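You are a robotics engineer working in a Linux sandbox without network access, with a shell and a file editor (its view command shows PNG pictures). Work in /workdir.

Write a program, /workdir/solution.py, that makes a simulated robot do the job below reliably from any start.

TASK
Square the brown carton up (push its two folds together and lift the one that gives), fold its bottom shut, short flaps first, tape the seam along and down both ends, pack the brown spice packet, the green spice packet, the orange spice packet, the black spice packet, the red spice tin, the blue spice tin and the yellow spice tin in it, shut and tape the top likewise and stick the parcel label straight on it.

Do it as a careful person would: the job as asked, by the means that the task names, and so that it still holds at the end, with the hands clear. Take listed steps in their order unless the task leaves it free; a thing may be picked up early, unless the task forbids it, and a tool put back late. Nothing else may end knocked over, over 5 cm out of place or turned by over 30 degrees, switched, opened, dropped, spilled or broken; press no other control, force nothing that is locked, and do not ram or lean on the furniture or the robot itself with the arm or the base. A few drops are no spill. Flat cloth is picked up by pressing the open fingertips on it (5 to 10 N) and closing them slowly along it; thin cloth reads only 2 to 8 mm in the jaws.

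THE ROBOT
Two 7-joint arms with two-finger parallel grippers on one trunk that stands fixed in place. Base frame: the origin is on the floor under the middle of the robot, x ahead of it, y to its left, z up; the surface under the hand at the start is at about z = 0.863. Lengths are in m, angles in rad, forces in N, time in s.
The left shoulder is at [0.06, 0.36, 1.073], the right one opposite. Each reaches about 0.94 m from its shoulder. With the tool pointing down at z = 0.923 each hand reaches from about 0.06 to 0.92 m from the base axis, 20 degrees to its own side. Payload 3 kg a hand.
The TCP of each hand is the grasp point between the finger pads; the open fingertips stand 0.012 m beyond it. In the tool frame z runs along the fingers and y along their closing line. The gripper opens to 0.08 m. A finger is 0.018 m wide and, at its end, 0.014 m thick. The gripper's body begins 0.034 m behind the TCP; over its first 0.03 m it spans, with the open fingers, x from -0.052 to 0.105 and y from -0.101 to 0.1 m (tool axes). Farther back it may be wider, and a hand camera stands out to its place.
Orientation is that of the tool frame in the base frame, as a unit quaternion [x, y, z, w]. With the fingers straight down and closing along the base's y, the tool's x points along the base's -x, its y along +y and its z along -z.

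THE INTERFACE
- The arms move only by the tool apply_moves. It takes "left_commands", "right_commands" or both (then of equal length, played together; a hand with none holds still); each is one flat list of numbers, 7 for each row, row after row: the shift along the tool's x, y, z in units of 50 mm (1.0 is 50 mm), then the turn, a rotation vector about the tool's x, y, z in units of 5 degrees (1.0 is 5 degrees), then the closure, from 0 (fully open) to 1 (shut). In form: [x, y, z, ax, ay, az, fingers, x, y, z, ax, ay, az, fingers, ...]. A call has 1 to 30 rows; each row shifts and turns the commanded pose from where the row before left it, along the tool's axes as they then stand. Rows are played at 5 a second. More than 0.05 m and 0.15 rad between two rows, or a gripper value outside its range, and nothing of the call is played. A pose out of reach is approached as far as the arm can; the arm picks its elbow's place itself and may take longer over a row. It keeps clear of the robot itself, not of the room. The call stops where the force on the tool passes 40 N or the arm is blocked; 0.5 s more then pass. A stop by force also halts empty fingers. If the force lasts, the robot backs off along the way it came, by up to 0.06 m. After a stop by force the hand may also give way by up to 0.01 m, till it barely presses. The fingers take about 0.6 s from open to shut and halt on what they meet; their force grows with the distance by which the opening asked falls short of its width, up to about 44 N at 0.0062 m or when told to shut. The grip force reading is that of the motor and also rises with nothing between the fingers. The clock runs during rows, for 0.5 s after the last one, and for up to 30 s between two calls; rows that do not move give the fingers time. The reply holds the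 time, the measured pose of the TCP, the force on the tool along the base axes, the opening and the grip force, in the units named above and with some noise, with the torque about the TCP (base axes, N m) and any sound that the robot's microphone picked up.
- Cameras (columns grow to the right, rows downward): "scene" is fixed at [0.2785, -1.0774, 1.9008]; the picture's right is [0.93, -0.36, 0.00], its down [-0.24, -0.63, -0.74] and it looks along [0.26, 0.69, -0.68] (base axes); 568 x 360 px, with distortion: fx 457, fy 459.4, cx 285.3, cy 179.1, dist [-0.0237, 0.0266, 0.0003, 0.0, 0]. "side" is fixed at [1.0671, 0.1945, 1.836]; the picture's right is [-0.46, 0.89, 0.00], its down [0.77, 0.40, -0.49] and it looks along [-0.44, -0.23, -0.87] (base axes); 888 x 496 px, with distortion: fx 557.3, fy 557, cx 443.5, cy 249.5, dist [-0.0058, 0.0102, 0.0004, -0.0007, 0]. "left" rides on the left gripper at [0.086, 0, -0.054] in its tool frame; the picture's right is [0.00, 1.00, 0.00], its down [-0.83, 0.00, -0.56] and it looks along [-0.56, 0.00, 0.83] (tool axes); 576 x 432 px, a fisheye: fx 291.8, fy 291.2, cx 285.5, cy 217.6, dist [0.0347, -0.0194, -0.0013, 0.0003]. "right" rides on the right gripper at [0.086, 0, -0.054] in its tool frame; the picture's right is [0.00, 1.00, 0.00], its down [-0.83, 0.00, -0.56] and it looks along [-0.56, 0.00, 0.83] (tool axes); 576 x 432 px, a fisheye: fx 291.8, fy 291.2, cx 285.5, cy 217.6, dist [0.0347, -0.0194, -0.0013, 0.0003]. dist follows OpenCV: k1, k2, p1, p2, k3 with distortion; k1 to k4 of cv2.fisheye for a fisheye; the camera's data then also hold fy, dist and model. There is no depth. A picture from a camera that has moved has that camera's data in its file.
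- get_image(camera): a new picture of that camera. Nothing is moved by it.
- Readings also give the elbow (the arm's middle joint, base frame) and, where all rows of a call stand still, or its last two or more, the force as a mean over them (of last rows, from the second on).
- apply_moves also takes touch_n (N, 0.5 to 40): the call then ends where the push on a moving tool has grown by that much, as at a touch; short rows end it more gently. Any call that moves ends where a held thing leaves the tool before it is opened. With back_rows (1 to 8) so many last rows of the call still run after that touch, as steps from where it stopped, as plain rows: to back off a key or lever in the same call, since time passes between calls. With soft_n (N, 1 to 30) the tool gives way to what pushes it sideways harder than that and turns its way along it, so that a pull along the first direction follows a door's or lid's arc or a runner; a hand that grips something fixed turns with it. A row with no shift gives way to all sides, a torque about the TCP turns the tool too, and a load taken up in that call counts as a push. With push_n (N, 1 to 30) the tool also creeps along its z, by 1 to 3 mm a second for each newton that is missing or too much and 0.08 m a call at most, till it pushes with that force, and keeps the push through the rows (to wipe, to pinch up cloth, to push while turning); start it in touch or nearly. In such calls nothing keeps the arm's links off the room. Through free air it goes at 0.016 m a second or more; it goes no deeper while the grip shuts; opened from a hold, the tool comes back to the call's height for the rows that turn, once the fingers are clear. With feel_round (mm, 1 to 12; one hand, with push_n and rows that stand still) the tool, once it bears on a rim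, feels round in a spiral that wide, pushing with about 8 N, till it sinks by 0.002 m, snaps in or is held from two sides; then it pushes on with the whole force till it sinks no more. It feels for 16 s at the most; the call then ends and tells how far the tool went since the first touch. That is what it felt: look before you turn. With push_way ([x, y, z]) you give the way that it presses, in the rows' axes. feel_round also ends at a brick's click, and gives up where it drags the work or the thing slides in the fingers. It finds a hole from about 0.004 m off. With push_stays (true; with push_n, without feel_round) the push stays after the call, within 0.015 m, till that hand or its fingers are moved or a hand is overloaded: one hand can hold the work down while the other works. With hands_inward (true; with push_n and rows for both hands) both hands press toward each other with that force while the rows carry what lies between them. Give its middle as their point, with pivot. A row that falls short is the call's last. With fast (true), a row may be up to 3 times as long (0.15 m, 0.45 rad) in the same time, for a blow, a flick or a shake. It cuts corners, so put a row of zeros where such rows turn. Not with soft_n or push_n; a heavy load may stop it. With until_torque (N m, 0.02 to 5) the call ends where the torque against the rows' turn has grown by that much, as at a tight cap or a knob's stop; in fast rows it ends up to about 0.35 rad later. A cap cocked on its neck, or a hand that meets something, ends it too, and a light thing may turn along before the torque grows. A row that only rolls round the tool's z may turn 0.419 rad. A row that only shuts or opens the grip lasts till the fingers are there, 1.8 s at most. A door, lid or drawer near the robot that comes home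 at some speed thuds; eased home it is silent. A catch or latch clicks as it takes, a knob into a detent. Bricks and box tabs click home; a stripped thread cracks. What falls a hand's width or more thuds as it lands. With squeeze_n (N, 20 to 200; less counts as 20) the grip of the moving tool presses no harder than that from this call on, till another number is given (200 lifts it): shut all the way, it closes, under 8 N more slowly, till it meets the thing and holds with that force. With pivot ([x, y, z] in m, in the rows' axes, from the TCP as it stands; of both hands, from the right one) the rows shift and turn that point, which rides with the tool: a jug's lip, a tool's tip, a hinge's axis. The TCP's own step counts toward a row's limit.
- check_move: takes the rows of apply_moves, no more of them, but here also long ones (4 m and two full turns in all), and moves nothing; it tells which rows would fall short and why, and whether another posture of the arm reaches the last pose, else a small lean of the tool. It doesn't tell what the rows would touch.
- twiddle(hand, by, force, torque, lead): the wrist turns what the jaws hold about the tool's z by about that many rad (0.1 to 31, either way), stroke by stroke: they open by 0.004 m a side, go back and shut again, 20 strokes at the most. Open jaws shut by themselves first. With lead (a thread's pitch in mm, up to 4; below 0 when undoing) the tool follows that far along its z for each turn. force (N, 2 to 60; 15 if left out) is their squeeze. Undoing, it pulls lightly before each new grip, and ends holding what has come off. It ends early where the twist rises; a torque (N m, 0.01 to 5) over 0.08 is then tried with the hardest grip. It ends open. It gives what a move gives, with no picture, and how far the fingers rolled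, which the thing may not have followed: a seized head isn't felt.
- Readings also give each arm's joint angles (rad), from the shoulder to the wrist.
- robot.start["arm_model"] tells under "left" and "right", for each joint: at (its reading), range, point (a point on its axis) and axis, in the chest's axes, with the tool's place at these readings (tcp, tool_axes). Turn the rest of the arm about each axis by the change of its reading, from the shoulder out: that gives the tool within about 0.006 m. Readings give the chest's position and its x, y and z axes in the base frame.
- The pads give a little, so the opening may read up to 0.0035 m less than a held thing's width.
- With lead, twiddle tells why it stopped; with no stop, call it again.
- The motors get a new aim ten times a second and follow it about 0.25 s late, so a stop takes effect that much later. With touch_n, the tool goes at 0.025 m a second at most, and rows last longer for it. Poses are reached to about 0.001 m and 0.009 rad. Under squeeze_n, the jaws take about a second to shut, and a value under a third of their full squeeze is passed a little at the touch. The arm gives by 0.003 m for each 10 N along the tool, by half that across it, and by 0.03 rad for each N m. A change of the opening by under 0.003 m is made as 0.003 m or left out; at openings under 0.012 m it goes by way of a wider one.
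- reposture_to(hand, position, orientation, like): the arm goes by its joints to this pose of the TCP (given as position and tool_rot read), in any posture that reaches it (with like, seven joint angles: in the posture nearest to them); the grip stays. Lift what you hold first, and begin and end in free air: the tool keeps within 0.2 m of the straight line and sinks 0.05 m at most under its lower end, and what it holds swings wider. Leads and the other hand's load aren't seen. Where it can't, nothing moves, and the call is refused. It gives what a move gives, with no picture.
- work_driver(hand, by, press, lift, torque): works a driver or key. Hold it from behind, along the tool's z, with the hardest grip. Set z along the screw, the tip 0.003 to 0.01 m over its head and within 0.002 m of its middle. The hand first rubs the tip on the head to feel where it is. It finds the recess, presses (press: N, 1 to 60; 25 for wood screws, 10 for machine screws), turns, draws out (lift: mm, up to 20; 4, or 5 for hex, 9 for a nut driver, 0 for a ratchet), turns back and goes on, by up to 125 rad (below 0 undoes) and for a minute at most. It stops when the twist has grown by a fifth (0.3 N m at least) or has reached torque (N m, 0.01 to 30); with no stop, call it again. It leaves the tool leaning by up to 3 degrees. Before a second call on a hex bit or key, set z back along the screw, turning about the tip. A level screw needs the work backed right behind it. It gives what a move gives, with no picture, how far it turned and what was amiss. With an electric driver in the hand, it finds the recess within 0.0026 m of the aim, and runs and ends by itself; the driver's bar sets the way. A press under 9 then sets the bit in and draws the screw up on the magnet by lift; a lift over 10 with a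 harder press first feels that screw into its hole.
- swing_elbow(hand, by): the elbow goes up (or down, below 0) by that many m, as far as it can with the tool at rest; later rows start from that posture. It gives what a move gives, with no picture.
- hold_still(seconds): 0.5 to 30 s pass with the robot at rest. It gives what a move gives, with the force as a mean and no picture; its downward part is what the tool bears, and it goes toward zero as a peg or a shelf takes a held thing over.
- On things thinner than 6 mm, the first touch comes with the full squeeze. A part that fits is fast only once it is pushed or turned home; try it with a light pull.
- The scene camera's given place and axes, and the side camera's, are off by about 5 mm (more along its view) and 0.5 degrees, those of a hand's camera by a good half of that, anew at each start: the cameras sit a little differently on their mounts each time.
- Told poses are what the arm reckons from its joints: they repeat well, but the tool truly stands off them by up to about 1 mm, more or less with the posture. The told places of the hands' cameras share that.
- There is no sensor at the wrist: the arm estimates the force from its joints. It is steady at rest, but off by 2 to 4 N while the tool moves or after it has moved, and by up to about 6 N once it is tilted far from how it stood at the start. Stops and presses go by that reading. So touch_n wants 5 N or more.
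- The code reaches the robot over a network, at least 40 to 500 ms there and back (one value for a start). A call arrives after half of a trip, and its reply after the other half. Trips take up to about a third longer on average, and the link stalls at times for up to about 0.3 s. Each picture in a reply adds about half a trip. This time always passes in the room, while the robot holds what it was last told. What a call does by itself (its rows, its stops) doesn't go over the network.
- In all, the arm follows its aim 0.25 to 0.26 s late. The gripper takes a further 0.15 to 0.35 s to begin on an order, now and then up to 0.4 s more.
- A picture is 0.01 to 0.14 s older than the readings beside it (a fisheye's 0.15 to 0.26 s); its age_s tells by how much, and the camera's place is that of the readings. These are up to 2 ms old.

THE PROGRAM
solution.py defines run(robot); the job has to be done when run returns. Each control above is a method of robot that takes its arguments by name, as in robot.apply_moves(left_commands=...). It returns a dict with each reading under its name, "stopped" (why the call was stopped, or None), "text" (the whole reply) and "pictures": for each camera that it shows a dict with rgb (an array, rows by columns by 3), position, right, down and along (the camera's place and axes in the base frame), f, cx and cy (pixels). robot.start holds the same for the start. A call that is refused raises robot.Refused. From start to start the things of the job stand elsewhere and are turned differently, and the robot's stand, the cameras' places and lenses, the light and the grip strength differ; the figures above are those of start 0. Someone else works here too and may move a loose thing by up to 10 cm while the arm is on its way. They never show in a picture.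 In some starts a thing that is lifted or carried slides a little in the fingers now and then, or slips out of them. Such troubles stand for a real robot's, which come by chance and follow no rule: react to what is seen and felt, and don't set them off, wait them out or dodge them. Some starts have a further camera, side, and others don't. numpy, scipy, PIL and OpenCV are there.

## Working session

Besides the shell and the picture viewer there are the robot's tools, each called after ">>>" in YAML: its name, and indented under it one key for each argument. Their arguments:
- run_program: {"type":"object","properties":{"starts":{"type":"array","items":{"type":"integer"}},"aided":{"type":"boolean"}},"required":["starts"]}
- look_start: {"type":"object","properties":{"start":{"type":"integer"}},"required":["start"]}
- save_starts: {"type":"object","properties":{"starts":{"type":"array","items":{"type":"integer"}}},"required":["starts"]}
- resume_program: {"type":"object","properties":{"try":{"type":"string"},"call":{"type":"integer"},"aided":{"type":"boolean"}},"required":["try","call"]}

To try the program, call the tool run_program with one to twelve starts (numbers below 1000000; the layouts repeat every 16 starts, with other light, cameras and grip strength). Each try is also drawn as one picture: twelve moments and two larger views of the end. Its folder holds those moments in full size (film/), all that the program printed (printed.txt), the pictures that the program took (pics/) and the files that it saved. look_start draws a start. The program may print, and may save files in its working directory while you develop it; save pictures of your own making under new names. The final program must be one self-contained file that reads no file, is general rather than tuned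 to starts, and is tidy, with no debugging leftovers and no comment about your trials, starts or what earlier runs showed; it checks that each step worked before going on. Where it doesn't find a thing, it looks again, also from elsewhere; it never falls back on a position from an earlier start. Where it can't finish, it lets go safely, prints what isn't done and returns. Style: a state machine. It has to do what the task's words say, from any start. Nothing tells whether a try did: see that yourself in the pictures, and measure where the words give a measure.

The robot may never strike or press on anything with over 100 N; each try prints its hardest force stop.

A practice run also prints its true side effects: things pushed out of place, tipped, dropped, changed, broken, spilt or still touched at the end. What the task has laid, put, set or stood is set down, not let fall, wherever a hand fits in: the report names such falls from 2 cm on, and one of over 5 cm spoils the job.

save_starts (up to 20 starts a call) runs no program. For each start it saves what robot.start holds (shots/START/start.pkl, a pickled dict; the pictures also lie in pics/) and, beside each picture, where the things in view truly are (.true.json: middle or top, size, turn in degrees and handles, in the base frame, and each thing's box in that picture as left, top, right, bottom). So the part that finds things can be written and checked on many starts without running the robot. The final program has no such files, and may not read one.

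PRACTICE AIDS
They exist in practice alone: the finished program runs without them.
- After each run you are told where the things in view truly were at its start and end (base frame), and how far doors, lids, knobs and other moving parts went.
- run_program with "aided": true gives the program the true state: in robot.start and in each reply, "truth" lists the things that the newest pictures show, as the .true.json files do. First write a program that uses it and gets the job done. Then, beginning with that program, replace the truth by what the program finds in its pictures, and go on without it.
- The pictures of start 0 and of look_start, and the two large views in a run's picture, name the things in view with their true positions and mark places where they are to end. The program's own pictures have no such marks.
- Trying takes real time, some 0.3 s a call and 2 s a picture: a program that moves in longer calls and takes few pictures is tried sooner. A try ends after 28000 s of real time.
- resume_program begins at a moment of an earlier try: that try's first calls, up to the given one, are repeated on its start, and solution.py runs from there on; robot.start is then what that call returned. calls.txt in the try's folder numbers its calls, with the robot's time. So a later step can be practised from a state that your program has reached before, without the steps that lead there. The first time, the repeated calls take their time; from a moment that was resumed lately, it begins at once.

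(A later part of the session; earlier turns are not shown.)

```bash
cd /workdir; mkdir -p dev v; cat > dev/sum.py <<'E'
import json,pickle,glob,sys
for s in range(16):
    d=pickle.load(open(f'shots/{s}/start.pkl','rb'))
    th={}
    T=None
    for c in d['pictures']:
        t=json.load(open(f'shots/{s}/pics/000_{c}.true.json'))['things']
        if T is None or len(t)>len(T): T=t
    print('==',s,list(d['pictures']),d['left_position'],d['right_position'],d['chest position'], {c:p['rgb'].shape[:2] for c,p in d['pictures'].items()})
    for t in T:
        if 'flap' in t['name'] or 'wall' in t['name']: continue
        print('   ',t['name'],t.get('centre',t.get('top')),t.get('size'),t.get('yaw'),t.get('foot_top_z'))
E
python3 dev/sum.py
python3 - <<'E'
from PIL import Image
for c in ['scene','side','right']:
    ims=[Image.open(f'/workdir/shots/{s}/pics/000_{c}.png') for s in range(16)]
    W=Image.new('RGB',(4*500,4*340))
    for i,im in enumerate(ims):
        im=im.copy(); im.thumbnail((500,340)); W.paste(im,((i%4)*500,(i//4)*340))
    W.save(f'/workdir/v/all_{c}.png')
E
```

```text
== 0 ['scene', 'right', 'left', 'side'] [0.5464, 0.3955, 1.1678] [0.5739, -0.1681, 1.1819] [-0.0001, -0.0, 1.073] {'scene': (360, 568), 'right': (432, 576), 'left': (432, 576), 'side': (496, 888)}
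    brown carton [0.641, -0.033, 0.865] [0.24, 0.101, 0.004] -95.0 [0.863, 0.866]
    spice packet [0.612, 0.194, 0.882] [0.07, 0.044, 0.038] -136.0 [0.863, 0.901]
    brown carton inside [0.596, -0.029, 0.951] [0.228, 0.158] -95.0 None
    spice packet [0.784, 0.318, 0.882] [0.07, 0.044, 0.038] 28.0 [0.863, 0.901]
    spice packet [0.709, 0.173, 0.882] [0.07, 0.044, 0.038] -159.0 [0.863, 0.901]
    spice packet [0.617, 0.358, 0.882] [0.07, 0.044, 0.038] 15.0 [0.863, 0.901]
    spice tin [0.496, 0.38, 0.882] [0.048, 0.048, 0.039] 55.0 [0.863, 0.902]
    spice tin [0.414, 0.138, 0.882] [0.048, 0.048, 0.039] 64.0 [0.863, 0.902]
    spice tin [0.442, 0.253, 0.882] [0.048, 0.048, 0.039] -59.0 [0.863, 0.902]
    parcel label [0.662, -0.548, 0.938] [0.076, 0.114, 0.0] -79.0 [0.937, 0.939]
== 1 ['scene', 'right', 'left', 'side'] [0.5428, 0.2243, 1.2032] [0.6033, -0.2077, 1.1629] [0.0001, -0.0001, 1.0728] {'scene': (360, 568), 'right': (432, 576), 'left': (432, 576), 'side': (496, 888)}
    brown carton [0.629, -0.116, 0.865] [0.24, 0.101, 0.004] -58.0 [0.863, 0.866]
    spice packet [0.874, 0.287, 0.882] [0.07, 0.044, 0.038] -166.0 [0.863, 0.901]
    brown carton inside [0.591, -0.14, 0.951] [0.228, 0.158] -58.0 None
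    spice packet [0.425, 0.051, 0.882] [0.07, 0.044, 0.038] 24.0 [0.863, 0.901]
    spice packet [0.657, 0.184, 0.882] [0.07, 0.044, 0.038] -171.0 [0.863, 0.901]
    spice packet [0.781, 0.154, 0.882] [0.07, 0.044, 0.038] -98.0 [0.863, 0.901]
    spice tin [0.608, 0.086, 0.882] [0.048, 0.048, 0.039] -100.0 [0.863, 0.902]
    spice tin [0.618, 0.306, 0.882] [0.048, 0.048, 0.039] 50.0 [0.863, 0.902]
    spice tin [0.467, 0.267, 0.882] [0.048, 0.048, 0.039] -22.0 [0.863, 0.902]
    parcel label [0.767, -0.65, 0.938] [0.076, 0.114, 0.0] -81.0 [0.937, 0.939]
== 2 ['scene', 'right', 'left', 'side'] [0.4878, 0.2254, 1.1874] [0.6167, -0.1617, 1.1031] [-0.0001, 0.0001, 1.073] {'scene': (360, 568), 'right': (432, 576), 'left': (432, 576), 'side': (496, 888)}
    brown carton [0.689, -0.019, 0.865] [0.24, 0.101, 0.004] -90.0 [0.863, 0.866]
    spice packet [0.726, 0.163, 0.882] [0.07, 0.044, 0.038] -81.0 [0.863, 0.901]
    brown carton inside [0.644, -0.019, 0.951] [0.228, 0.158] -90.0 None
    spice packet [0.905, 0.152, 0.882] [0.07, 0.044, 0.038] -33.0 [0.863, 0.901]
    spice packet [0.818, 0.232, 0.882] [0.07, 0.044, 0.038] -5.0 [0.863, 0.901]
    spice packet [0.631, 0.358, 0.882] [0.07, 0.044, 0.038] -154.0 [0.863, 0.901]
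    spice tin [0.589, 0.224, 0.882] [0.048, 0.048, 0.039] 125.0 [0.863, 0.902]
    spice tin [0.443, 0.212, 0.882] [0.048, 0.048, 0.039] -155.0 [0.863, 0.902]
    spice tin [0.667, 0.278, 0.882] [0.048, 0.048, 0.039] -15.0 [0.863, 0.902]
    parcel label [0.746, -0.591, 0.938] [0.076, 0.114, 0.0] -89.0 [0.937, 0.939]
== 3 ['scene', 'right', 'left', 'side'] [0.5687, 0.4079, 1.1937] [0.5566, -0.1002, 1.1967] [0.0, 0.0001, 1.0731] {'scene': (360, 568), 'right': (432, 576), 'left': (432, 576), 'side': (496, 888)}
    brown carton [0.559, -0.065, 0.865] [0.24, 0.101, 0.004] -160.0 [0.863, 0.866]
    spice packet [0.725, 0.085, 0.882] [0.07, 0.044, 0.038] -144.0 [0.863, 0.901]
    brown carton inside [0.544, -0.023, 0.951] [0.228, 0.158] -160.0 None
    spice packet [0.529, 0.157, 0.882] [0.07, 0.044, 0.038] -87.0 [0.863, 0.901]
    spice packet [0.482, 0.28, 0.882] [0.07, 0.044, 0.038] 118.0 [0.863, 0.901]
    spice packet [0.761, 0.348, 0.882] [0.07, 0.044, 0.038] 143.0 [0.863, 0.901]
    spice tin [0.496, 0.448, 0.882] [0.048, 0.048, 0.039] -153.0 [0.863, 0.902]
    spice tin [0.625, 0.27, 0.882] [0.048, 0.048, 0.039] -81.0 [0.863, 0.902]
    spice tin [0.645, 0.346, 0.882] [0.048, 0.048, 0.039] 117.0 [0.863, 0.902]
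    parcel label [0.698, -0.513, 0.938] [0.076, 0.114, 0.0] -82.0 [0.937, 0.939]
== 4 ['scene', 'right', 'left', 'side'] [0.5152, 0.3338, 1.1344] [0.5627, -0.1189, 1.1157] [0.0001, 0.0001, 1.0731] {'scene': (360, 568), 'right': (432, 576), 'left': (432, 576), 'side': (496, 888)}
    brown carton [0.627, -0.017, 0.865] [0.24, 0.101, 0.004] -91.0 [0.863, 0.866]
    spice packet [0.581, 0.194, 0.882] [0.07, 0.044, 0.038] -63.0 [0.863, 0.901]
    brown carton inside [0.582, -0.017, 0.951] [0.228, 0.158] -91.0 None
    spice packet [0.527, 0.305, 0.882] [0.07, 0.044, 0.038] 166.0 [0.863, 0.901]
    spice packet [0.74, 0.237, 0.882] [0.07, 0.044, 0.038] -49.0 [0.863, 0.901]
    spice packet [0.834, 0.336, 0.882] [0.07, 0.044, 0.038] 168.0 [0.863, 0.901]
    spice tin [0.498, 0.205, 0.882] [0.048, 0.048, 0.039] 84.0 [0.863, 0.902]
    spice tin [0.397, 0.052, 0.882] [0.048, 0.048, 0.039] -32.0 [0.863, 0.902]
    spice tin [0.434, 0.32, 0.882] [0.048, 0.048, 0.039] -63.0 [0.863, 0.902]
    parcel label [0.683, -0.545, 0.938] [0.076, 0.114, 0.0] -93.0 [0.937, 0.939]
== 5 ['scene', 'right', 'left', 'side'] [0.601, 0.3448, 1.1369] [0.6245, -0.1315, 1.1282] [0.0, -0.0, 1.073] {'scene': (360, 568), 'right': (432, 576), 'left': (432, 576), 'side': (496, 888)}
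    brown carton [0.532, -0.01, 0.865] [0.24, 0.101, 0.004] 174.0 [0.863, 0.866]
    spice packet [0.539, 0.234, 0.882] [0.07, 0.044, 0.038] -160.0 [0.863, 0.901]
    brown carton inside [0.536, 0.034, 0.951] [0.228, 0.158] 174.0 None
    spice packet [0.582, 0.367, 0.882] [0.07, 0.044, 0.038] -21.0 [0.863, 0.901]
    spice packet [0.8, 0.204, 0.882] [0.07, 0.044, 0.038] -88.0 [0.863, 0.901]
    spice packet [0.773, 0.386, 0.882] [0.07, 0.044, 0.038] 91.0 [0.863, 0.901]
    spice tin [0.456, 0.321, 0.882] [0.048, 0.048, 0.039] -41.0 [0.863, 0.902]
    spice tin [0.441, 0.208, 0.882] [0.048, 0.048, 0.039] -125.0 [0.863, 0.902]
    spice tin [0.651, 0.257, 0.882] [0.048, 0.048, 0.039] 77.0 [0.863, 0.902]
    parcel label [0.687, -0.543, 0.938] [0.076, 0.114, 0.0] -96.0 [0.937, 0.939]
    carton leaflet [0.9, -0.082, 0.996] [0.42, 0.193, 0.265] -98.0 [0.863, 1.128]
== 6 ['scene', 'right', 'left', 'side'] [0.4342, 0.2773, 1.1474] [0.5296, -0.177, 1.1221] [-0.0001, 0.0001, 1.0731] {'scene': (360, 568), 'right': (432, 576), 'left': (432, 576), 'side': (496, 888)}
    spice packet [0.708, 0.224, 0.882] [0.07, 0.044, 0.038] -28.0 [0.863, 0.901]
    brown carton inside [0.626, -0.049, 0.951] [0.228, 0.158] -168.0 None
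    spice packet [0.566, 0.284, 0.882] [0.07, 0.044, 0.038] 103.0 [0.863, 0.901]
    spice packet [0.859, 0.293, 0.882] [0.07, 0.044, 0.038] -109.0 [0.863, 0.901]
    spice packet [0.709, 0.306, 0.882] [0.07, 0.044, 0.038] -5.0 [0.863, 0.901]
    spice tin [0.523, 0.146, 0.882] [0.048, 0.048, 0.039] 130.0 [0.863, 0.902]
    spice tin [0.701, 0.403, 0.882] [0.048, 0.048, 0.039] -22.0 [0.863, 0.902]
    spice tin [0.463, 0.252, 0.882] [0.048, 0.048, 0.039] -148.0 [0.863, 0.902]
    parcel label [0.7, -0.567, 0.938] [0.076, 0.114, 0.0] -86.0 [0.937, 0.939]
== 7 ['scene', 'right', 'left', 'side'] [0.5406, 0.3617, 1.1083] [0.6315, -0.1047, 1.1131] [-0.0001, 0.0001, 1.073] {'scene': (360, 568), 'right': (432, 576), 'left': (432, 576), 'side': (496, 888)}
    brown carton [0.656, 0.046, 0.865] [0.24, 0.101, 0.004] -88.0 [0.863, 0.866]
    spice packet [0.707, 0.297, 0.882] [0.07, 0.044, 0.038] -91.0 [0.863, 0.901]
    brown carton inside [0.611, 0.045, 0.951] [0.228, 0.158] -88.0 None
    spice packet [0.894, 0.273, 0.882] [0.07, 0.044, 0.038] 27.0 [0.863, 0.901]
    spice packet [0.767, 0.421, 0.882] [0.07, 0.044, 0.038] 178.0 [0.863, 0.901]
    spice packet [0.664, 0.414, 0.882] [0.07, 0.044, 0.038] -151.0 [0.863, 0.901]
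    spice tin [0.626, 0.216, 0.882] [0.048, 0.048, 0.039] 27.0 [0.863, 0.902]
    spice tin [0.478, 0.198, 0.882] [0.048, 0.048, 0.039] 113.0 [0.863, 0.902]
    spice tin [0.567, 0.301, 0.882] [0.048, 0.048, 0.039] 73.0 [0.863, 0.902]
    parcel label [0.785, -0.483, 0.938] [0.076, 0.114, 0.0] -97.0 [0.937, 0.939]
== 8 ['scene', 'right', 'left', 'side'] [0.4908, 0.267, 1.1395] [0.6221, -0.2033, 1.1327] [0.0, 0.0, 1.0729] {'scene': (360, 568), 'right': (432, 576), 'left': (432, 576), 'side': (496, 888)}
    brown carton [0.622, -0.019, 0.865] [0.24, 0.101, 0.004] -53.0 [0.863, 0.866]
    spice packet [0.685, 0.235, 0.882] [0.07, 0.044, 0.038] 6.0 [0.863, 0.901]
    brown carton inside [0.586, -0.046, 0.951] [0.228, 0.158] -53.0 None
    spice packet [0.69, 0.411, 0.882] [0.07, 0.044, 0.038] -150.0 [0.863, 0.901]
    spice packet [0.789, 0.151, 0.882] [0.07, 0.044, 0.038] -61.0 [0.863, 0.901]
    spice packet [0.727, 0.323, 0.882] [0.07, 0.044, 0.038] 95.0 [0.863, 0.901]
    spice tin [0.596, 0.255, 0.882] [0.048, 0.048, 0.039] -120.0 [0.863, 0.902]
    spice tin [0.511, 0.193, 0.882] [0.048, 0.048, 0.039] -50.0 [0.863, 0.902]
    spice tin [0.554, 0.352, 0.882] [0.048, 0.048, 0.039] 173.0 [0.863, 0.902]
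    parcel label [0.694, -0.57, 0.938] [0.076, 0.114, 0.0] -87.0 [0.937, 0.939]
    red tape gun [0.667, -0.405, 0.892] [0.307, 0.125, 0.058] 6.0 [0.863, 0.921]
== 9 ['scene', 'right', 'left', 'side'] [0.5616, 0.3943, 1.1528] [0.4071, -0.0533, 1.1095] [-0.0001, 0.0001, 1.0729] {'scene': (360, 568), 'right': (432, 576), 'left': (432, 576), 'side': (496, 888)}
    brown carton [0.523, 0.017, 0.865] [0.24, 0.101, 0.004] -170.0 [0.863, 0.866]
    spice packet [0.733, 0.089, 0.882] [0.07, 0.044, 0.038] 162.0 [0.863, 0.901]
    brown carton inside [0.516, 0.061, 0.951] [0.228, 0.158] -170.0 None
    spice packet [0.501, 0.277, 0.882] [0.07, 0.044, 0.038] 72.0 [0.863, 0.901]
    spice packet [0.704, 0.201, 0.882] [0.07, 0.044, 0.038] 146.0 [0.863, 0.901]
    spice packet [0.704, 0.364, 0.882] [0.07, 0.044, 0.038] 146.0 [0.863, 0.901]
    spice tin [0.374, 0.256, 0.882] [0.048, 0.048, 0.039] 169.0 [0.863, 0.902]
    spice tin [0.604, 0.312, 0.882] [0.048, 0.048, 0.039] -57.0 [0.863, 0.902]
    spice tin [0.426, 0.387, 0.882] [0.048, 0.048, 0.039] -28.0 [0.863, 0.902]
    parcel label [0.679, -0.554, 0.938] [0.076, 0.114, 0.0] -94.0 [0.937, 0.939]
== 10 ['scene', 'right', 'left', 'side'] [0.4794, 0.3192, 1.1777] [0.6858, -0.1151, 1.1449] [-0.0, -0.0001, 1.073] {'scene': (360, 568), 'right': (432, 576), 'left': (432, 576), 'side': (496, 888)}
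    brown carton [0.589, -0.013, 0.865] [0.24, 0.101, 0.004] -83.0 [0.863, 0.866]
    spice packet [0.392, 0.288, 0.882] [0.07, 0.044, 0.038] 67.0 [0.863, 0.901]
    brown carton inside [0.544, -0.019, 0.951] [0.228, 0.158] -83.0 None
    spice packet [0.592, 0.161, 0.882] [0.07, 0.044, 0.038] -166.0 [0.863, 0.901]
    spice packet [0.726, 0.348, 0.882] [0.07, 0.044, 0.038] 74.0 [0.863, 0.901]
    spice packet [0.814, 0.129, 0.882] [0.07, 0.044, 0.038] 39.0 [0.863, 0.901]
    spice tin [0.616, 0.285, 0.882] [0.048, 0.048, 0.039] -92.0 [0.863, 0.902]
    spice tin [0.676, 0.196, 0.882] [0.048, 0.048, 0.039] 101.0 [0.863, 0.902]
    spice tin [0.525, 0.281, 0.882] [0.048, 0.048, 0.039] -117.0 [0.863, 0.902]
    parcel label [0.758, -0.556, 0.938] [0.076, 0.114, 0.0] -87.0 [0.937, 0.939]
== 11 ['scene', 'right', 'left', 'side'] [0.4426, 0.3471, 1.21] [0.6591, -0.167, 1.153] [-0.0001, -0.0, 1.0728] {'scene': (360, 568), 'right': (432, 576), 'left': (432, 576), 'side': (496, 888)}
    spice packet [0.882, 0.293, 0.882] [0.07, 0.044, 0.038] -171.0 [0.863, 0.901]
    brown carton inside [0.554, 0.046, 0.951] [0.228, 0.158] -109.0 None
    spice packet [0.487, 0.441, 0.882] [0.07, 0.044, 0.038] -3.0 [0.863, 0.901]
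    spice packet [0.762, 0.311, 0.882] [0.07, 0.044, 0.038] -59.0 [0.863, 0.901]
    spice packet [0.601, 0.336, 0.882] [0.07, 0.044, 0.038] 151.0 [0.863, 0.901]
    spice tin [0.557, 0.252, 0.882] [0.048, 0.048, 0.039] -176.0 [0.863, 0.902]
    spice tin [0.495, 0.345, 0.882] [0.048, 0.048, 0.039] 33.0 [0.863, 0.902]
    spice tin [0.672, 0.216, 0.882] [0.048, 0.048, 0.039] -134.0 [0.863, 0.902]
    parcel label [0.68, -0.49, 0.938] [0.076, 0.114, 0.0] -106.0 [0.937, 0.939]
    red tape gun [0.585, -0.358, 0.892] [0.307, 0.125, 0.058] 5.0 [0.863, 0.921]
== 12 ['scene', 'right', 'left', 'side'] [0.4969, 0.407, 1.2079] [0.629, -0.0634, 1.1983] [0.0002, 0.0001, 1.073] {'scene': (360, 568), 'right': (432, 576), 'left': (432, 576), 'side': (496, 888)}
    brown carton [0.602, 0.064, 0.865] [0.24, 0.101, 0.004] -101.0 [0.863, 0.866]
    spice packet [0.744, 0.444, 0.882] [0.07, 0.044, 0.038] 120.0 [0.863, 0.901]
    brown carton inside [0.558, 0.072, 0.951] [0.228, 0.158] -101.0 None
    spice packet [0.47, 0.273, 0.882] [0.07, 0.044, 0.038] -100.0 [0.863, 0.901]
    spice packet [0.468, 0.425, 0.882] [0.07, 0.044, 0.038] 10.0 [0.863, 0.901]
    spice packet [0.712, 0.275, 0.882] [0.07, 0.044, 0.038] -146.0 [0.863, 0.901]
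    spice tin [0.392, 0.135, 0.882] [0.048, 0.048, 0.039] -170.0 [0.863, 0.902]
    spice tin [0.362, 0.234, 0.882] [0.048, 0.048, 0.039] -122.0 [0.863, 0.902]
    spice tin [0.604, 0.298, 0.882] [0.048, 0.048, 0.039] -111.0 [0.863, 0.902]
    parcel label [0.671, -0.505, 0.938] [0.076, 0.114, 0.0] -93.0 [0.937, 0.939]
== 13 ['scene', 'right', 'left', 'side'] [0.5042, 0.318, 1.1564] [0.535, -0.1545, 1.1927] [-0.0, -0.0001, 1.073] {'scene': (360, 568), 'right': (432, 576), 'left': (432, 576), 'side': (496, 888)}
    brown carton [0.66, -0.015, 0.865] [0.24, 0.101, 0.004] -94.0 [0.863, 0.866]
    spice packet [0.698, 0.412, 0.882] [0.07, 0.044, 0.038] -110.0 [0.863, 0.901]
    brown carton inside [0.616, -0.012, 0.951] [0.228, 0.158] -94.0 None
    spice packet [0.385, 0.196, 0.882] [0.07, 0.044, 0.038] -85.0 [0.863, 0.901]
    spice packet [0.552, 0.324, 0.882] [0.07, 0.044, 0.038] 158.0 [0.863, 0.901]
    spice packet [0.877, 0.267, 0.882] [0.07, 0.044, 0.038] 15.0 [0.863, 0.901]
    spice tin [0.707, 0.309, 0.882] [0.048, 0.048, 0.039] -158.0 [0.863, 0.902]
    spice tin [0.514, 0.207, 0.882] [0.048, 0.048, 0.039] 66.0 [0.863, 0.902]
    spice tin [0.603, 0.212, 0.882] [0.048, 0.048, 0.039] 60.0 [0.863, 0.902]
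    parcel label [0.691, -0.551, 0.938] [0.076, 0.114, 0.0] -88.0 [0.937, 0.939]
    red tape gun [0.605, -0.378, 0.892] [0.307, 0.125, 0.058] 12.0 [0.863, 0.921]
== 14 ['scene', 'right', 'left', 'side'] [0.533, 0.3, 1.1586] [0.624, -0.1928, 1.1099] [-0.0, -0.0002, 1.0731] {'scene': (360, 568), 'right': (432, 576), 'left': (432, 576), 'side': (496, 888)}
    brown carton [0.636, -0.056, 0.865] [0.24, 0.101, 0.004] -80.0 [0.863, 0.866]
    spice packet [0.773, 0.138, 0.882] [0.07, 0.044, 0.038] 167.0 [0.863, 0.901]
    brown carton inside [0.593, -0.064, 0.951] [0.228, 0.158] -80.0 None
    spice packet [0.828, 0.215, 0.882] [0.07, 0.044, 0.038] 14.0 [0.863, 0.901]
    spice packet [0.415, 0.107, 0.882] [0.07, 0.044, 0.038] 137.0 [0.863, 0.901]
    spice packet [0.704, 0.316, 0.882] [0.07, 0.044, 0.038] -113.0 [0.863, 0.901]
    spice tin [0.676, 0.222, 0.882] [0.048, 0.048, 0.039] -61.0 [0.863, 0.902]
    spice tin [0.581, 0.179, 0.882] [0.048, 0.048, 0.039] -94.0 [0.863, 0.902]
    spice tin [0.561, 0.303, 0.882] [0.048, 0.048, 0.039] -105.0 [0.863, 0.902]
    parcel label [0.676, -0.613, 0.938] [0.076, 0.114, 0.0] -89.0 [0.937, 0.939]
== 15 ['scene', 'right', 'left', 'side'] [0.4112, 0.367, 1.1888] [0.6204, -0.1265, 1.2062] [0.0001, -0.0001, 1.0731] {'scene': (360, 568), 'right': (432, 576), 'left': (432, 576), 'side': (496, 888)}
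    spice packet [0.812, 0.264, 0.882] [0.07, 0.044, 0.038] -168.0 [0.863, 0.901]
    brown carton inside [0.676, 0.085, 0.951] [0.228, 0.158] -112.0 None
    spice packet [0.691, 0.396, 0.882] [0.07, 0.044, 0.038] -150.0 [0.863, 0.901]
    spice packet [0.856, 0.394, 0.882] [0.07, 0.044, 0.038] 54.0 [0.863, 0.901]
    spice packet [0.924, 0.271, 0.882] [0.07, 0.044, 0.038] 106.0 [0.863, 0.901]
    spice tin [0.586, 0.283, 0.882] [0.048, 0.048, 0.039] -41.0 [0.863, 0.902]
    spice tin [0.529, 0.142, 0.882] [0.048, 0.048, 0.039] 144.0 [0.863, 0.902]
    spice tin [0.525, 0.41, 0.882] [0.048, 0.048, 0.039] 77.0 [0.863, 0.902]
    parcel label [0.717, -0.557, 0.938] [0.076, 0.114, 0.0] -87.0 [0.937, 0.939]
    red tape gun [0.646, -0.37, 0.892] [0.307, 0.125, 0.058] 5.0 [0.863, 0.921]
```

View /workdir/v/all_side.png

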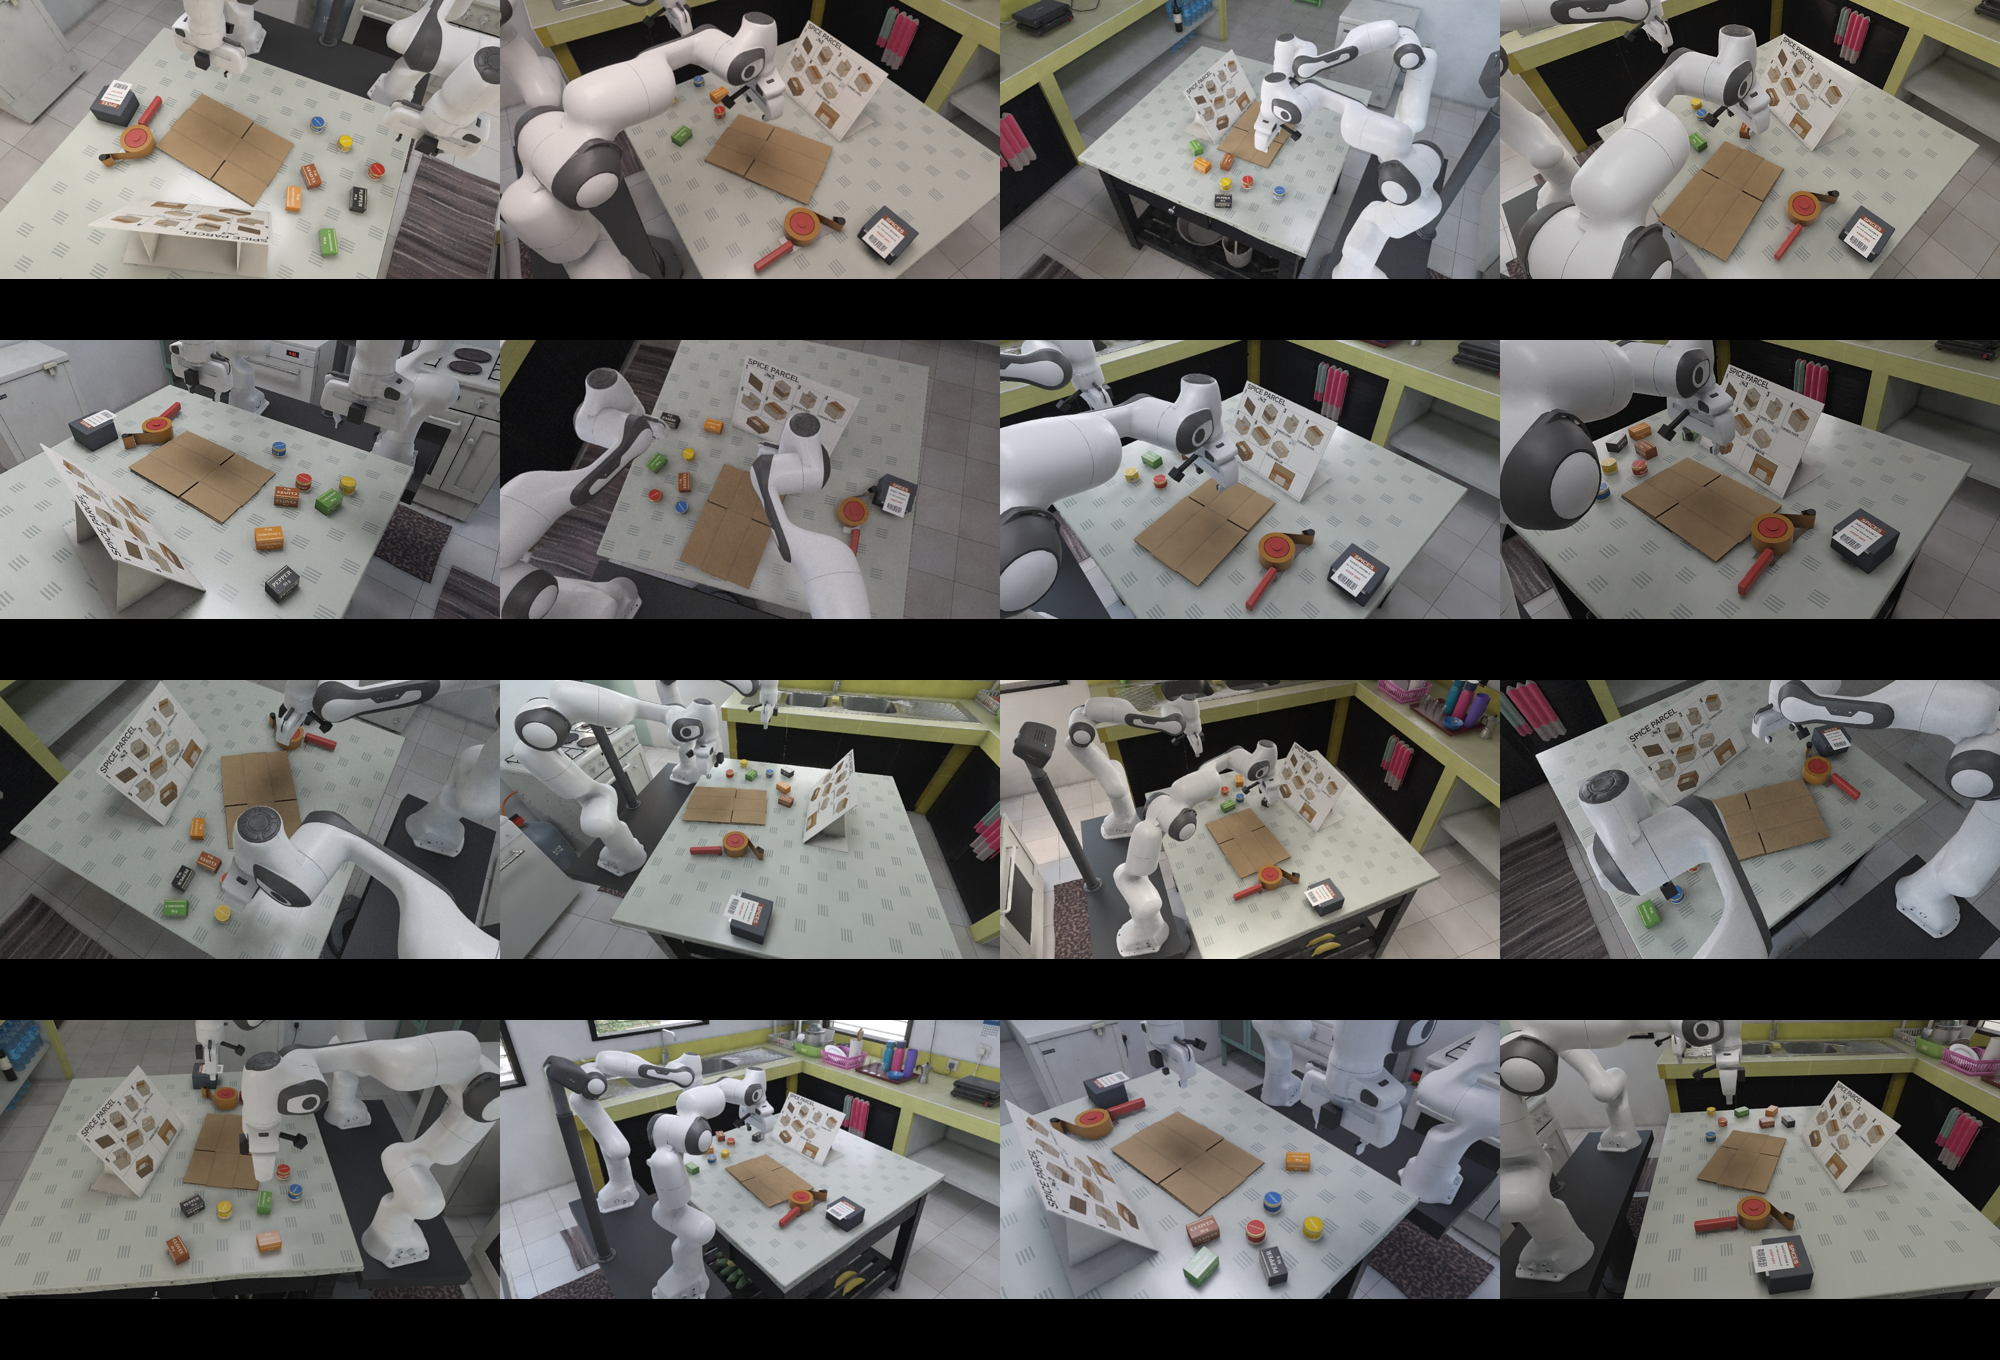

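View /workdir/v/all_scene.png

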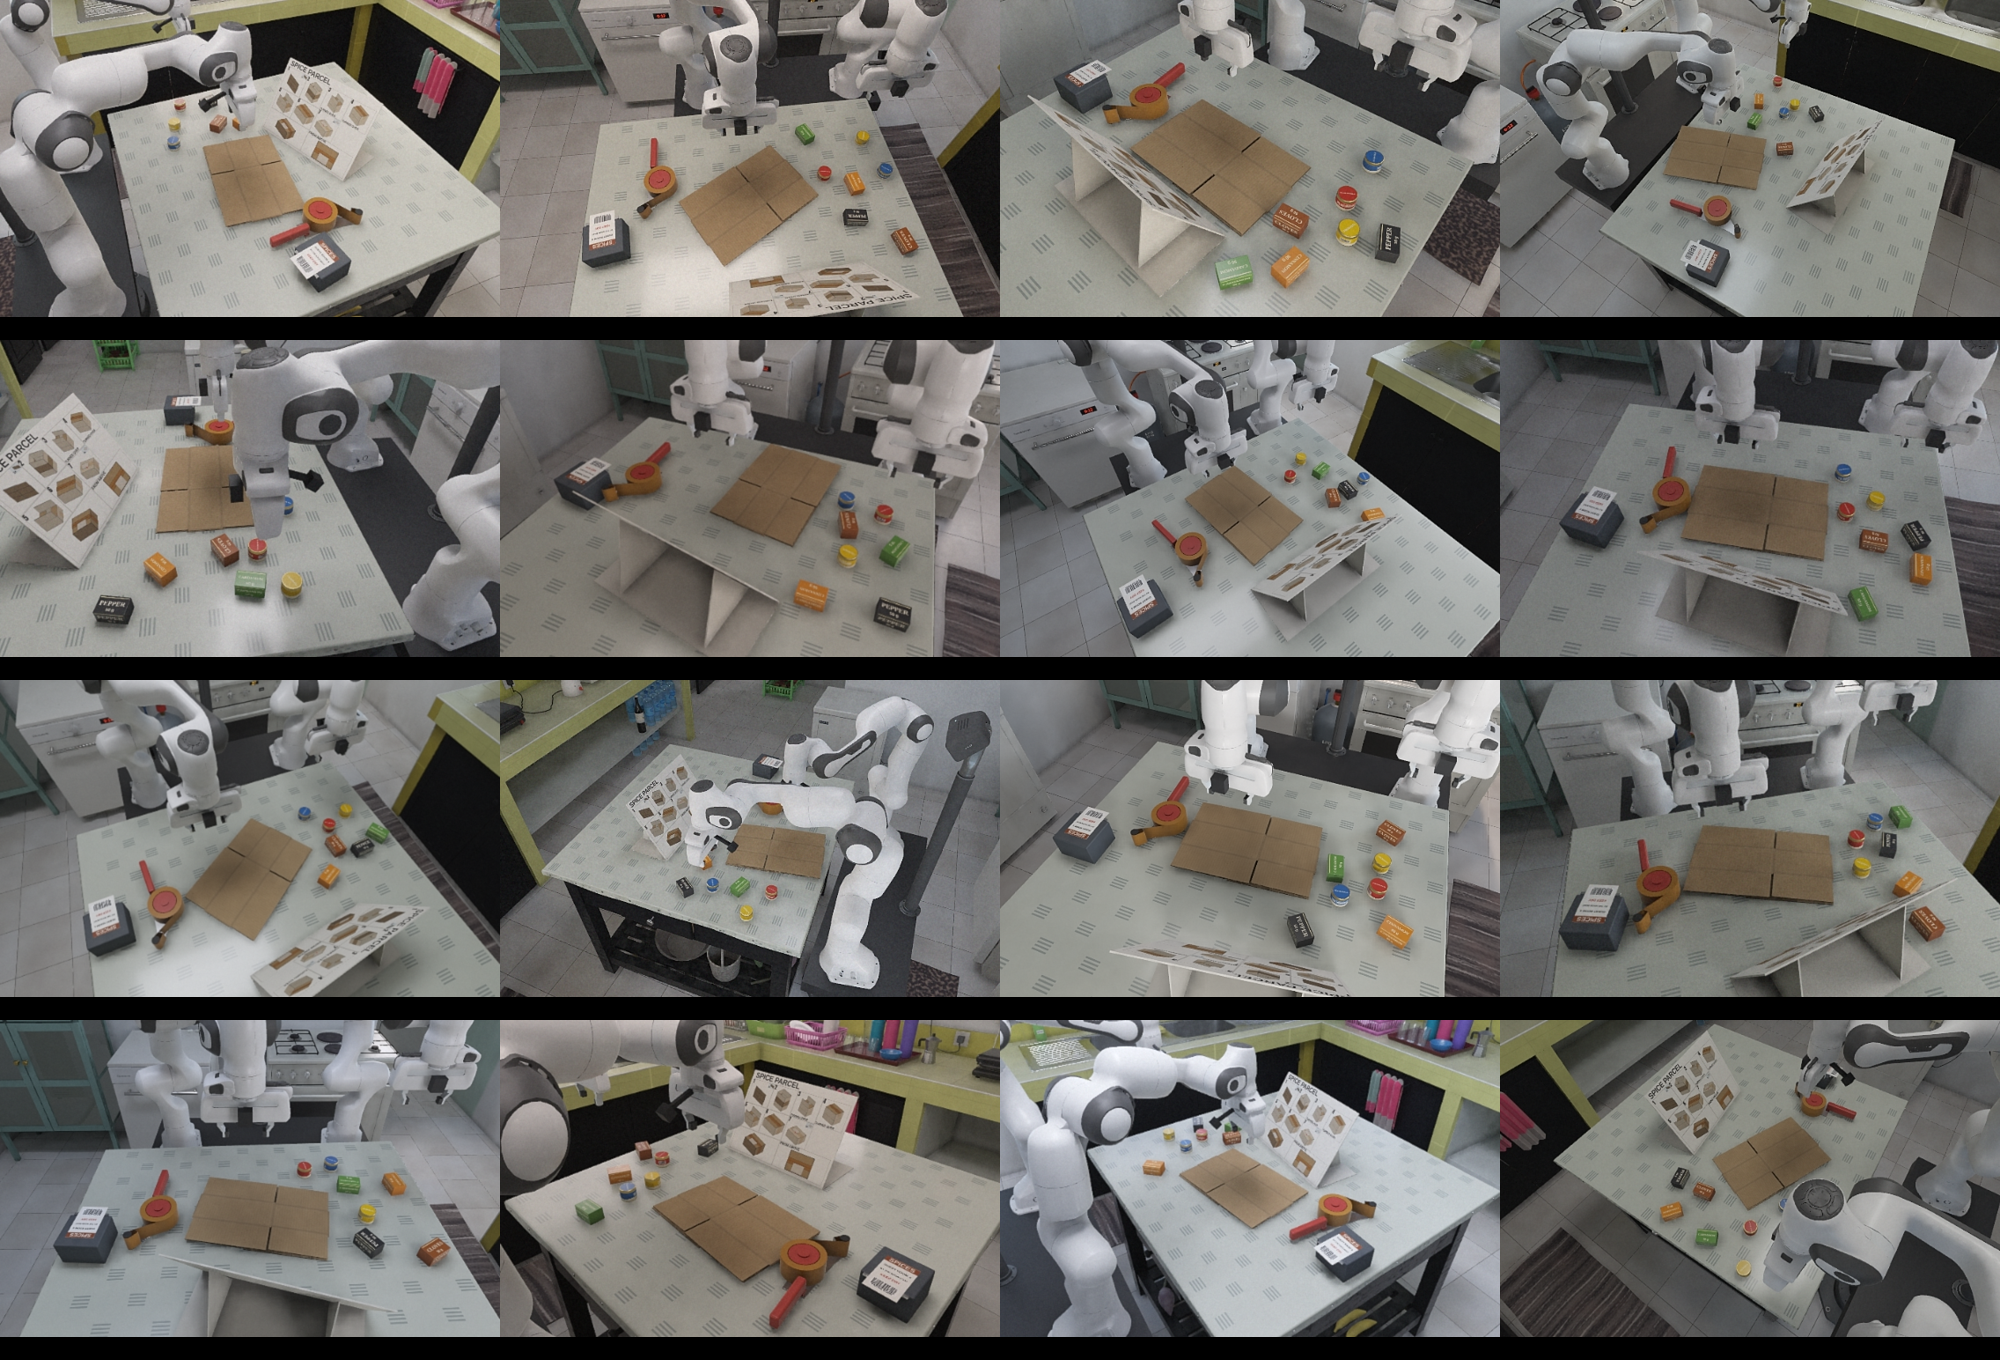

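```bash
cd /workdir; cat > dev/base0.py <<'E'
import math, json, pickle, time, os
import numpy as np
import cv2
from scipy.spatial.transform import Rotation as Rot

def unit(v):
    v=np.asarray(v,float); return v/np.linalg.norm(v)
def rot(axis,deg):
    return Rot.from_rotvec(unit(axis)*math.radians(deg)).as_matrix()
X,Y,Z=np.eye(3)
DOWN=np.diag([-1.,1.,-1.])
def down(yaw=0,pitch=0,roll=0):
    return rot(Z,yaw)@rot(Y,-pitch)@rot(X,roll)@DOWN

class Bot:
    def __init__(s,robot):
        s.r=robot; s.last=robot.start; s.grip={h:1-robot.start[h+'_opening']/0.08 for h in('left','right')}
        for h in s.grip: s.grip[h]=float(np.clip(s.grip[h],0,1))
    def pose(s,h):
        return np.array(s.last[h+'_position'],float),Rot.from_quat(s.last[h+'_tool_rot']).as_matrix()
    def rows(s,h,wps,step=0.03,ang=0.12):
        p,R=s.pose(h); out=[]; g=s.grip[h]
        for w in wps:
            p2=np.array(w[0],float) if w[0] is not None else p; R2=w[1] if w[1] is not None else R
            if len(w)>2 and w[2] is not None: g=w[2]
            rv=Rot.from_matrix(R.T@R2).as_rotvec()
            n=max(1,math.ceil(np.linalg.norm(p2-p)/step-1e-9),math.ceil(np.linalg.norm(rv)/ang-1e-9))
            dR=Rot.from_rotvec(rv/n).as_matrix(); d=(p2-p)/n
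            for i in range(n):
                out.append(list(R.T@d/0.05)+list(np.degrees(rv/n)/5)+[g]); R=R@dR
            p,R=p2,R2
        s.grip[h]=g
        return out
    def go(s,h,p=None,R=None,g=None,step=0.03,ang=0.12,**kw):
        rows=s.rows(h,[(p,R,g)],step,ang)
        for i in range(0,len(rows),30):
            s.last=s.r.apply_moves(**{h+'_commands':[float(x) for r in rows[i:i+30] for x in r]},**kw)
            if s.last['stopped']: print('STOP',s.last['stopped']); break
        return s.last
E
cat dev/base0.py > solution.py; cat >> solution.py <<'E'
def run(robot):
    b=Bot(robot)
    print(os.getcwd(), os.listdir('.'))
    print([k for k in dir(robot) if not k.startswith('_')])
    for t in robot.start.get('truth',[]): print(t)
    def look(p,R):
        t=time.time()
        r=b.go('right',p,R); print(time.time()-t, list(r.keys()), list(r['pictures'].keys())); print(r['text'])
        t=time.time()
        r=robot.get_image(camera='right'); print(time.time()-t, r['text'])
        for t in r.get('truth',[]): print('   ',t)
    look([0.72,-0.10,1.12],down(0,30))
    look([0.76,-0.18,1.10],down(0,30))
    look([0.76,-0.02,1.10],down(0,30))
    look([0.74,-0.10,0.98],down(0,25))
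    look([0.62,-0.38,1.05],down(0,-20))
    look([0.72,-0.38,0.98],down(0,-30))
    look([0.62,-0.55,1.05],down(0,-10))
    look([0.50,-0.55,0.97],down(0,35))
    look([0.70,-0.28,0.97],down(-90,25))
E
```

```text
(no output)
```

>>> run_program:
  starts: [13]
  aided: true

```text
start 13: the program ran to its end; ended at 26 s after 18 calls; force stops 0; side effects: none; picture: runs/002_start13/film.png
truly, at the start (base frame, m): brown carton middle [0.66, -0.015, 0.865], turned -94.0 degrees; spice packet middle [0.698, 0.412, 0.882], turned -110.0 degrees; brown carton inside top [0.616, -0.012, 0.951], turned -94.0 degrees; spice packet middle [0.385, 0.196, 0.882], turned -85.0 degrees; spice packet middle [0.552, 0.324, 0.882], turned 158.0 degrees; spice packet middle [0.877, 0.267, 0.882], turned 15.0 degrees; spice tin middle [0.707, 0.309, 0.882], turned -158.0 degrees; spice tin middle [0.514, 0.207, 0.882], turned 66.0 degrees; spice tin middle [0.603, 0.212, 0.882], turned 60.0 degrees; parcel label middle [0.691, -0.551, 0.938], turned -88.0 degrees; brown carton back bottom flap middle [0.556, -0.178, 0.875], turned to 0.0 degrees (shut 90.0, open 0.0); brown carton right bottom flap middle [0.558, -0.214, 0.868], turned to -0.0 degrees (shut 90.0, open 0.0); brown carton back wall middle [0.65, -0.184, 0.875], turned to 178.0 degrees (shut 90.0, open 0.0); brown carton front bottom flap middle [0.567, -0.009, 0.865], turned to 0.0 degrees (shut 90.0, open 0.0); brown carton left bottom flap middle [0.573, 0.026, 0.872], turned to 0.0 degrees (shut 90.0, open 0.0); red tape gun middle [0.605, -0.378, 0.892], turned 12.0 degrees
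truly, at the end (base frame, m): brown carton middle [0.66, -0.015, 0.865], turned -94.0 degrees; spice packet middle [0.698, 0.412, 0.882], turned -110.0 degrees; brown carton inside top [0.616, -0.012, 0.951], turned -94.0 degrees; spice packet middle [0.385, 0.196, 0.882], turned -85.0 degrees; spice packet middle [0.552, 0.324, 0.882], turned 158.0 degrees; spice packet middle [0.877, 0.267, 0.882], turned 15.0 degrees; spice tin middle [0.707, 0.309, 0.882], turned -158.0 degrees; spice tin middle [0.514, 0.207, 0.882], turned 66.0 degrees; spice tin middle [0.603, 0.212, 0.882], turned 60.0 degrees; parcel label middle [0.691, -0.551, 0.938], turned -88.0 degrees; red tape gun middle [0.605, -0.378, 0.892], turned 12.0 degrees; brown carton back top flap middle [0.743, -0.19, 0.875], turned to 0.0 degrees (shut 90.0, open 0.0); brown carton back wall middle [0.65, -0.184, 0.875], turned to 178.0 degrees (shut 90.0, open 0.0); brown carton right bottom flap middle [0.558, -0.214, 0.868], turned to -0.0 degrees (shut 90.0, open 0.0); brown carton back bottom flap middle [0.556, -0.178, 0.875], turned to 0.0 degrees (shut 90.0, open 0.0); label feeder middle [0.717, -0.55, 0.9], turned -88.0 degrees
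truly, parts that move: brown carton back bottom flap turns from 90 (shut) to 0 (open) degrees: 0 at the start, 0 to 0 on the way, 0 at the end; brown carton right bottom flap turns from 90 (shut) to 0 (open) degrees: -0 at the start, -0 to -0 on the way, -0 at the end; brown carton back wall turns from 90 (shut) to 0 (open) degrees: 178 at the start, 178 to 178 on the way, 178 at the end; brown carton front bottom flap turns from 90 (shut) to 0 (open) degrees: 0 at the start, 0 to 0 on the way, 0 at the end; brown carton left bottom flap turns from 90 (shut) to 0 (open) degrees: 0 at the start, 0 to 0 on the way, 0 at the end; brown carton back top flap turns from 90 (shut) to 0 (open) degrees: 0 at the start, 0 to 0 on the way, 0 at the end; brown carton front top flap turns from 90 (shut) to 0 (open) degrees: 0 at the start, 0 to 0 on the way, 0 at the end; brown carton left top flap turns from 90 (shut) to 0 (open) degrees: 0 at the start, 0 to 0 on the way, 0 at the end
, 0.866]}
    {'name': 'spice packet', 'centre': [0.698, 0.412, 0.882], 'size': [0.07, 0.044, 0.038], 'yaw': -110.0, 'tilt': 0, 'foot_top_z': [0.863, 0.901]}
    {'name': 'brown carton inside', 'top': [0.616, -0.012, 0.951], 'size': [0.228, 0.158], 'yaw': -94.0}
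    {'name': 'spice packet', 'centre': [0.385, 0.196, 0.882], 'size': [0.07, 0.044, 0.038], 'yaw': -85.0, 'tilt': 0, 'foot_top_z': [0.863, 0.901]}
    {'name': 'spice packet', 'centre': [0.552, 0.324, 0.882], 'size': [0.07, 0.044, 0.038], 'yaw': 158.0, 'tilt': 0, 'foot_top_z': [0.863, 0.901]}
    {'name': 'spice packet', 'centre': [0.877, 0.267, 0.882], 'size': [0.07, 0.044, 0.038], 'yaw': 15.0, 'tilt': 0, 'foot_top_z': [0.863, 0.901]}
    {'name': 'spice tin', 'centre': [0.707, 0.309, 0.882], 'size': [0.048, 0.048, 0.039], 'yaw': -158.0, 'tilt': 0, 'foot_top_z': [0.863, 0.902]}
    {'name': 'spice tin', 'centre': [0.514, 0.207, 0.882], 'size': [0.048, 0.048, 0.039], 'yaw': 66.0, 'tilt': 0, 'foot_top_z': [0.863, 0.902]}
    {'name': 'spice tin', 'centre': [0.603, 0.212, 0.882], 'size': [0.048, 0.048, 0.039], 'yaw': 60.0, 'tilt': 0, 'foot_top_z': [0.863, 0.902]}
    {'name': 'parcel label', 'centre': [0.691, -0.551, 0.938], 'size': [0.076, 0.114, 0.0], 'yaw': -88.0, 'tilt': 0, 'foot_top_z': [0.937, 0.939]}
    {'name': 'red tape gun', 'centre': [0.605, -0.378, 0.892], 'size': [0.307, 0.125, 0.058], 'yaw': 12.0, 'tilt': 0, 'foot_top_z': [0.863, 0.921], 'handles': [[0.517, -0.415, 0.892]]}
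    {'name': 'brown carton back top flap', 'centre': [0.743, -0.19, 0.875], 'handles': [[0.778, -0.192, 0.875]], 'moves': 'turns', 'axis': [0.06, 1.0, 0.0], 'pivot': [0.7, -0.187, 0.875], 'now': 0.0, 'shut_open': [90.0, 0.0]}
    {'name': 'brown carton back wall', 'centre': [0.65, -0.184, 0.875], 'moves': 'turns', 'axis': [-1.0, 0.06, 0.0], 'pivot': [0.642, -0.304, 0.873], 'now': 178.0, 'shut_open': [90.0, 0.0]}
    {'name': 'brown carton right bottom flap', 'centre': [0.558, -0.214, 0.868], 'handles': [[0.525, -0.184, 0.867]], 'moves': 'turns', 'axis': [0.06, 1.0, -0.03], 'pivot': [0.601, -0.216, 0.868], 'now': -0.0, 'shut_open': [90.0, 0.0]}
    {'name': 'brown carton back bottom flap', 'centre': [0.556, -0.178, 0.875], 'handles': [[0.519, -0.215, 0.875]], 'moves': 'turns', 'axis': [-0.06, -1.0, 0.0], 'pivot': [0.599, -0.181, 0.875], 'now': 0.0, 'shut_open': [90.0, 0.0]}
    {'name': 'label feeder', 'centre': [0.717, -0.55, 0.9], 'size': [0.12, 0.118, 0.075], 'yaw': -88.0, 'tilt': 0, 'foot_top_z': [0.863, 0.938]}
```

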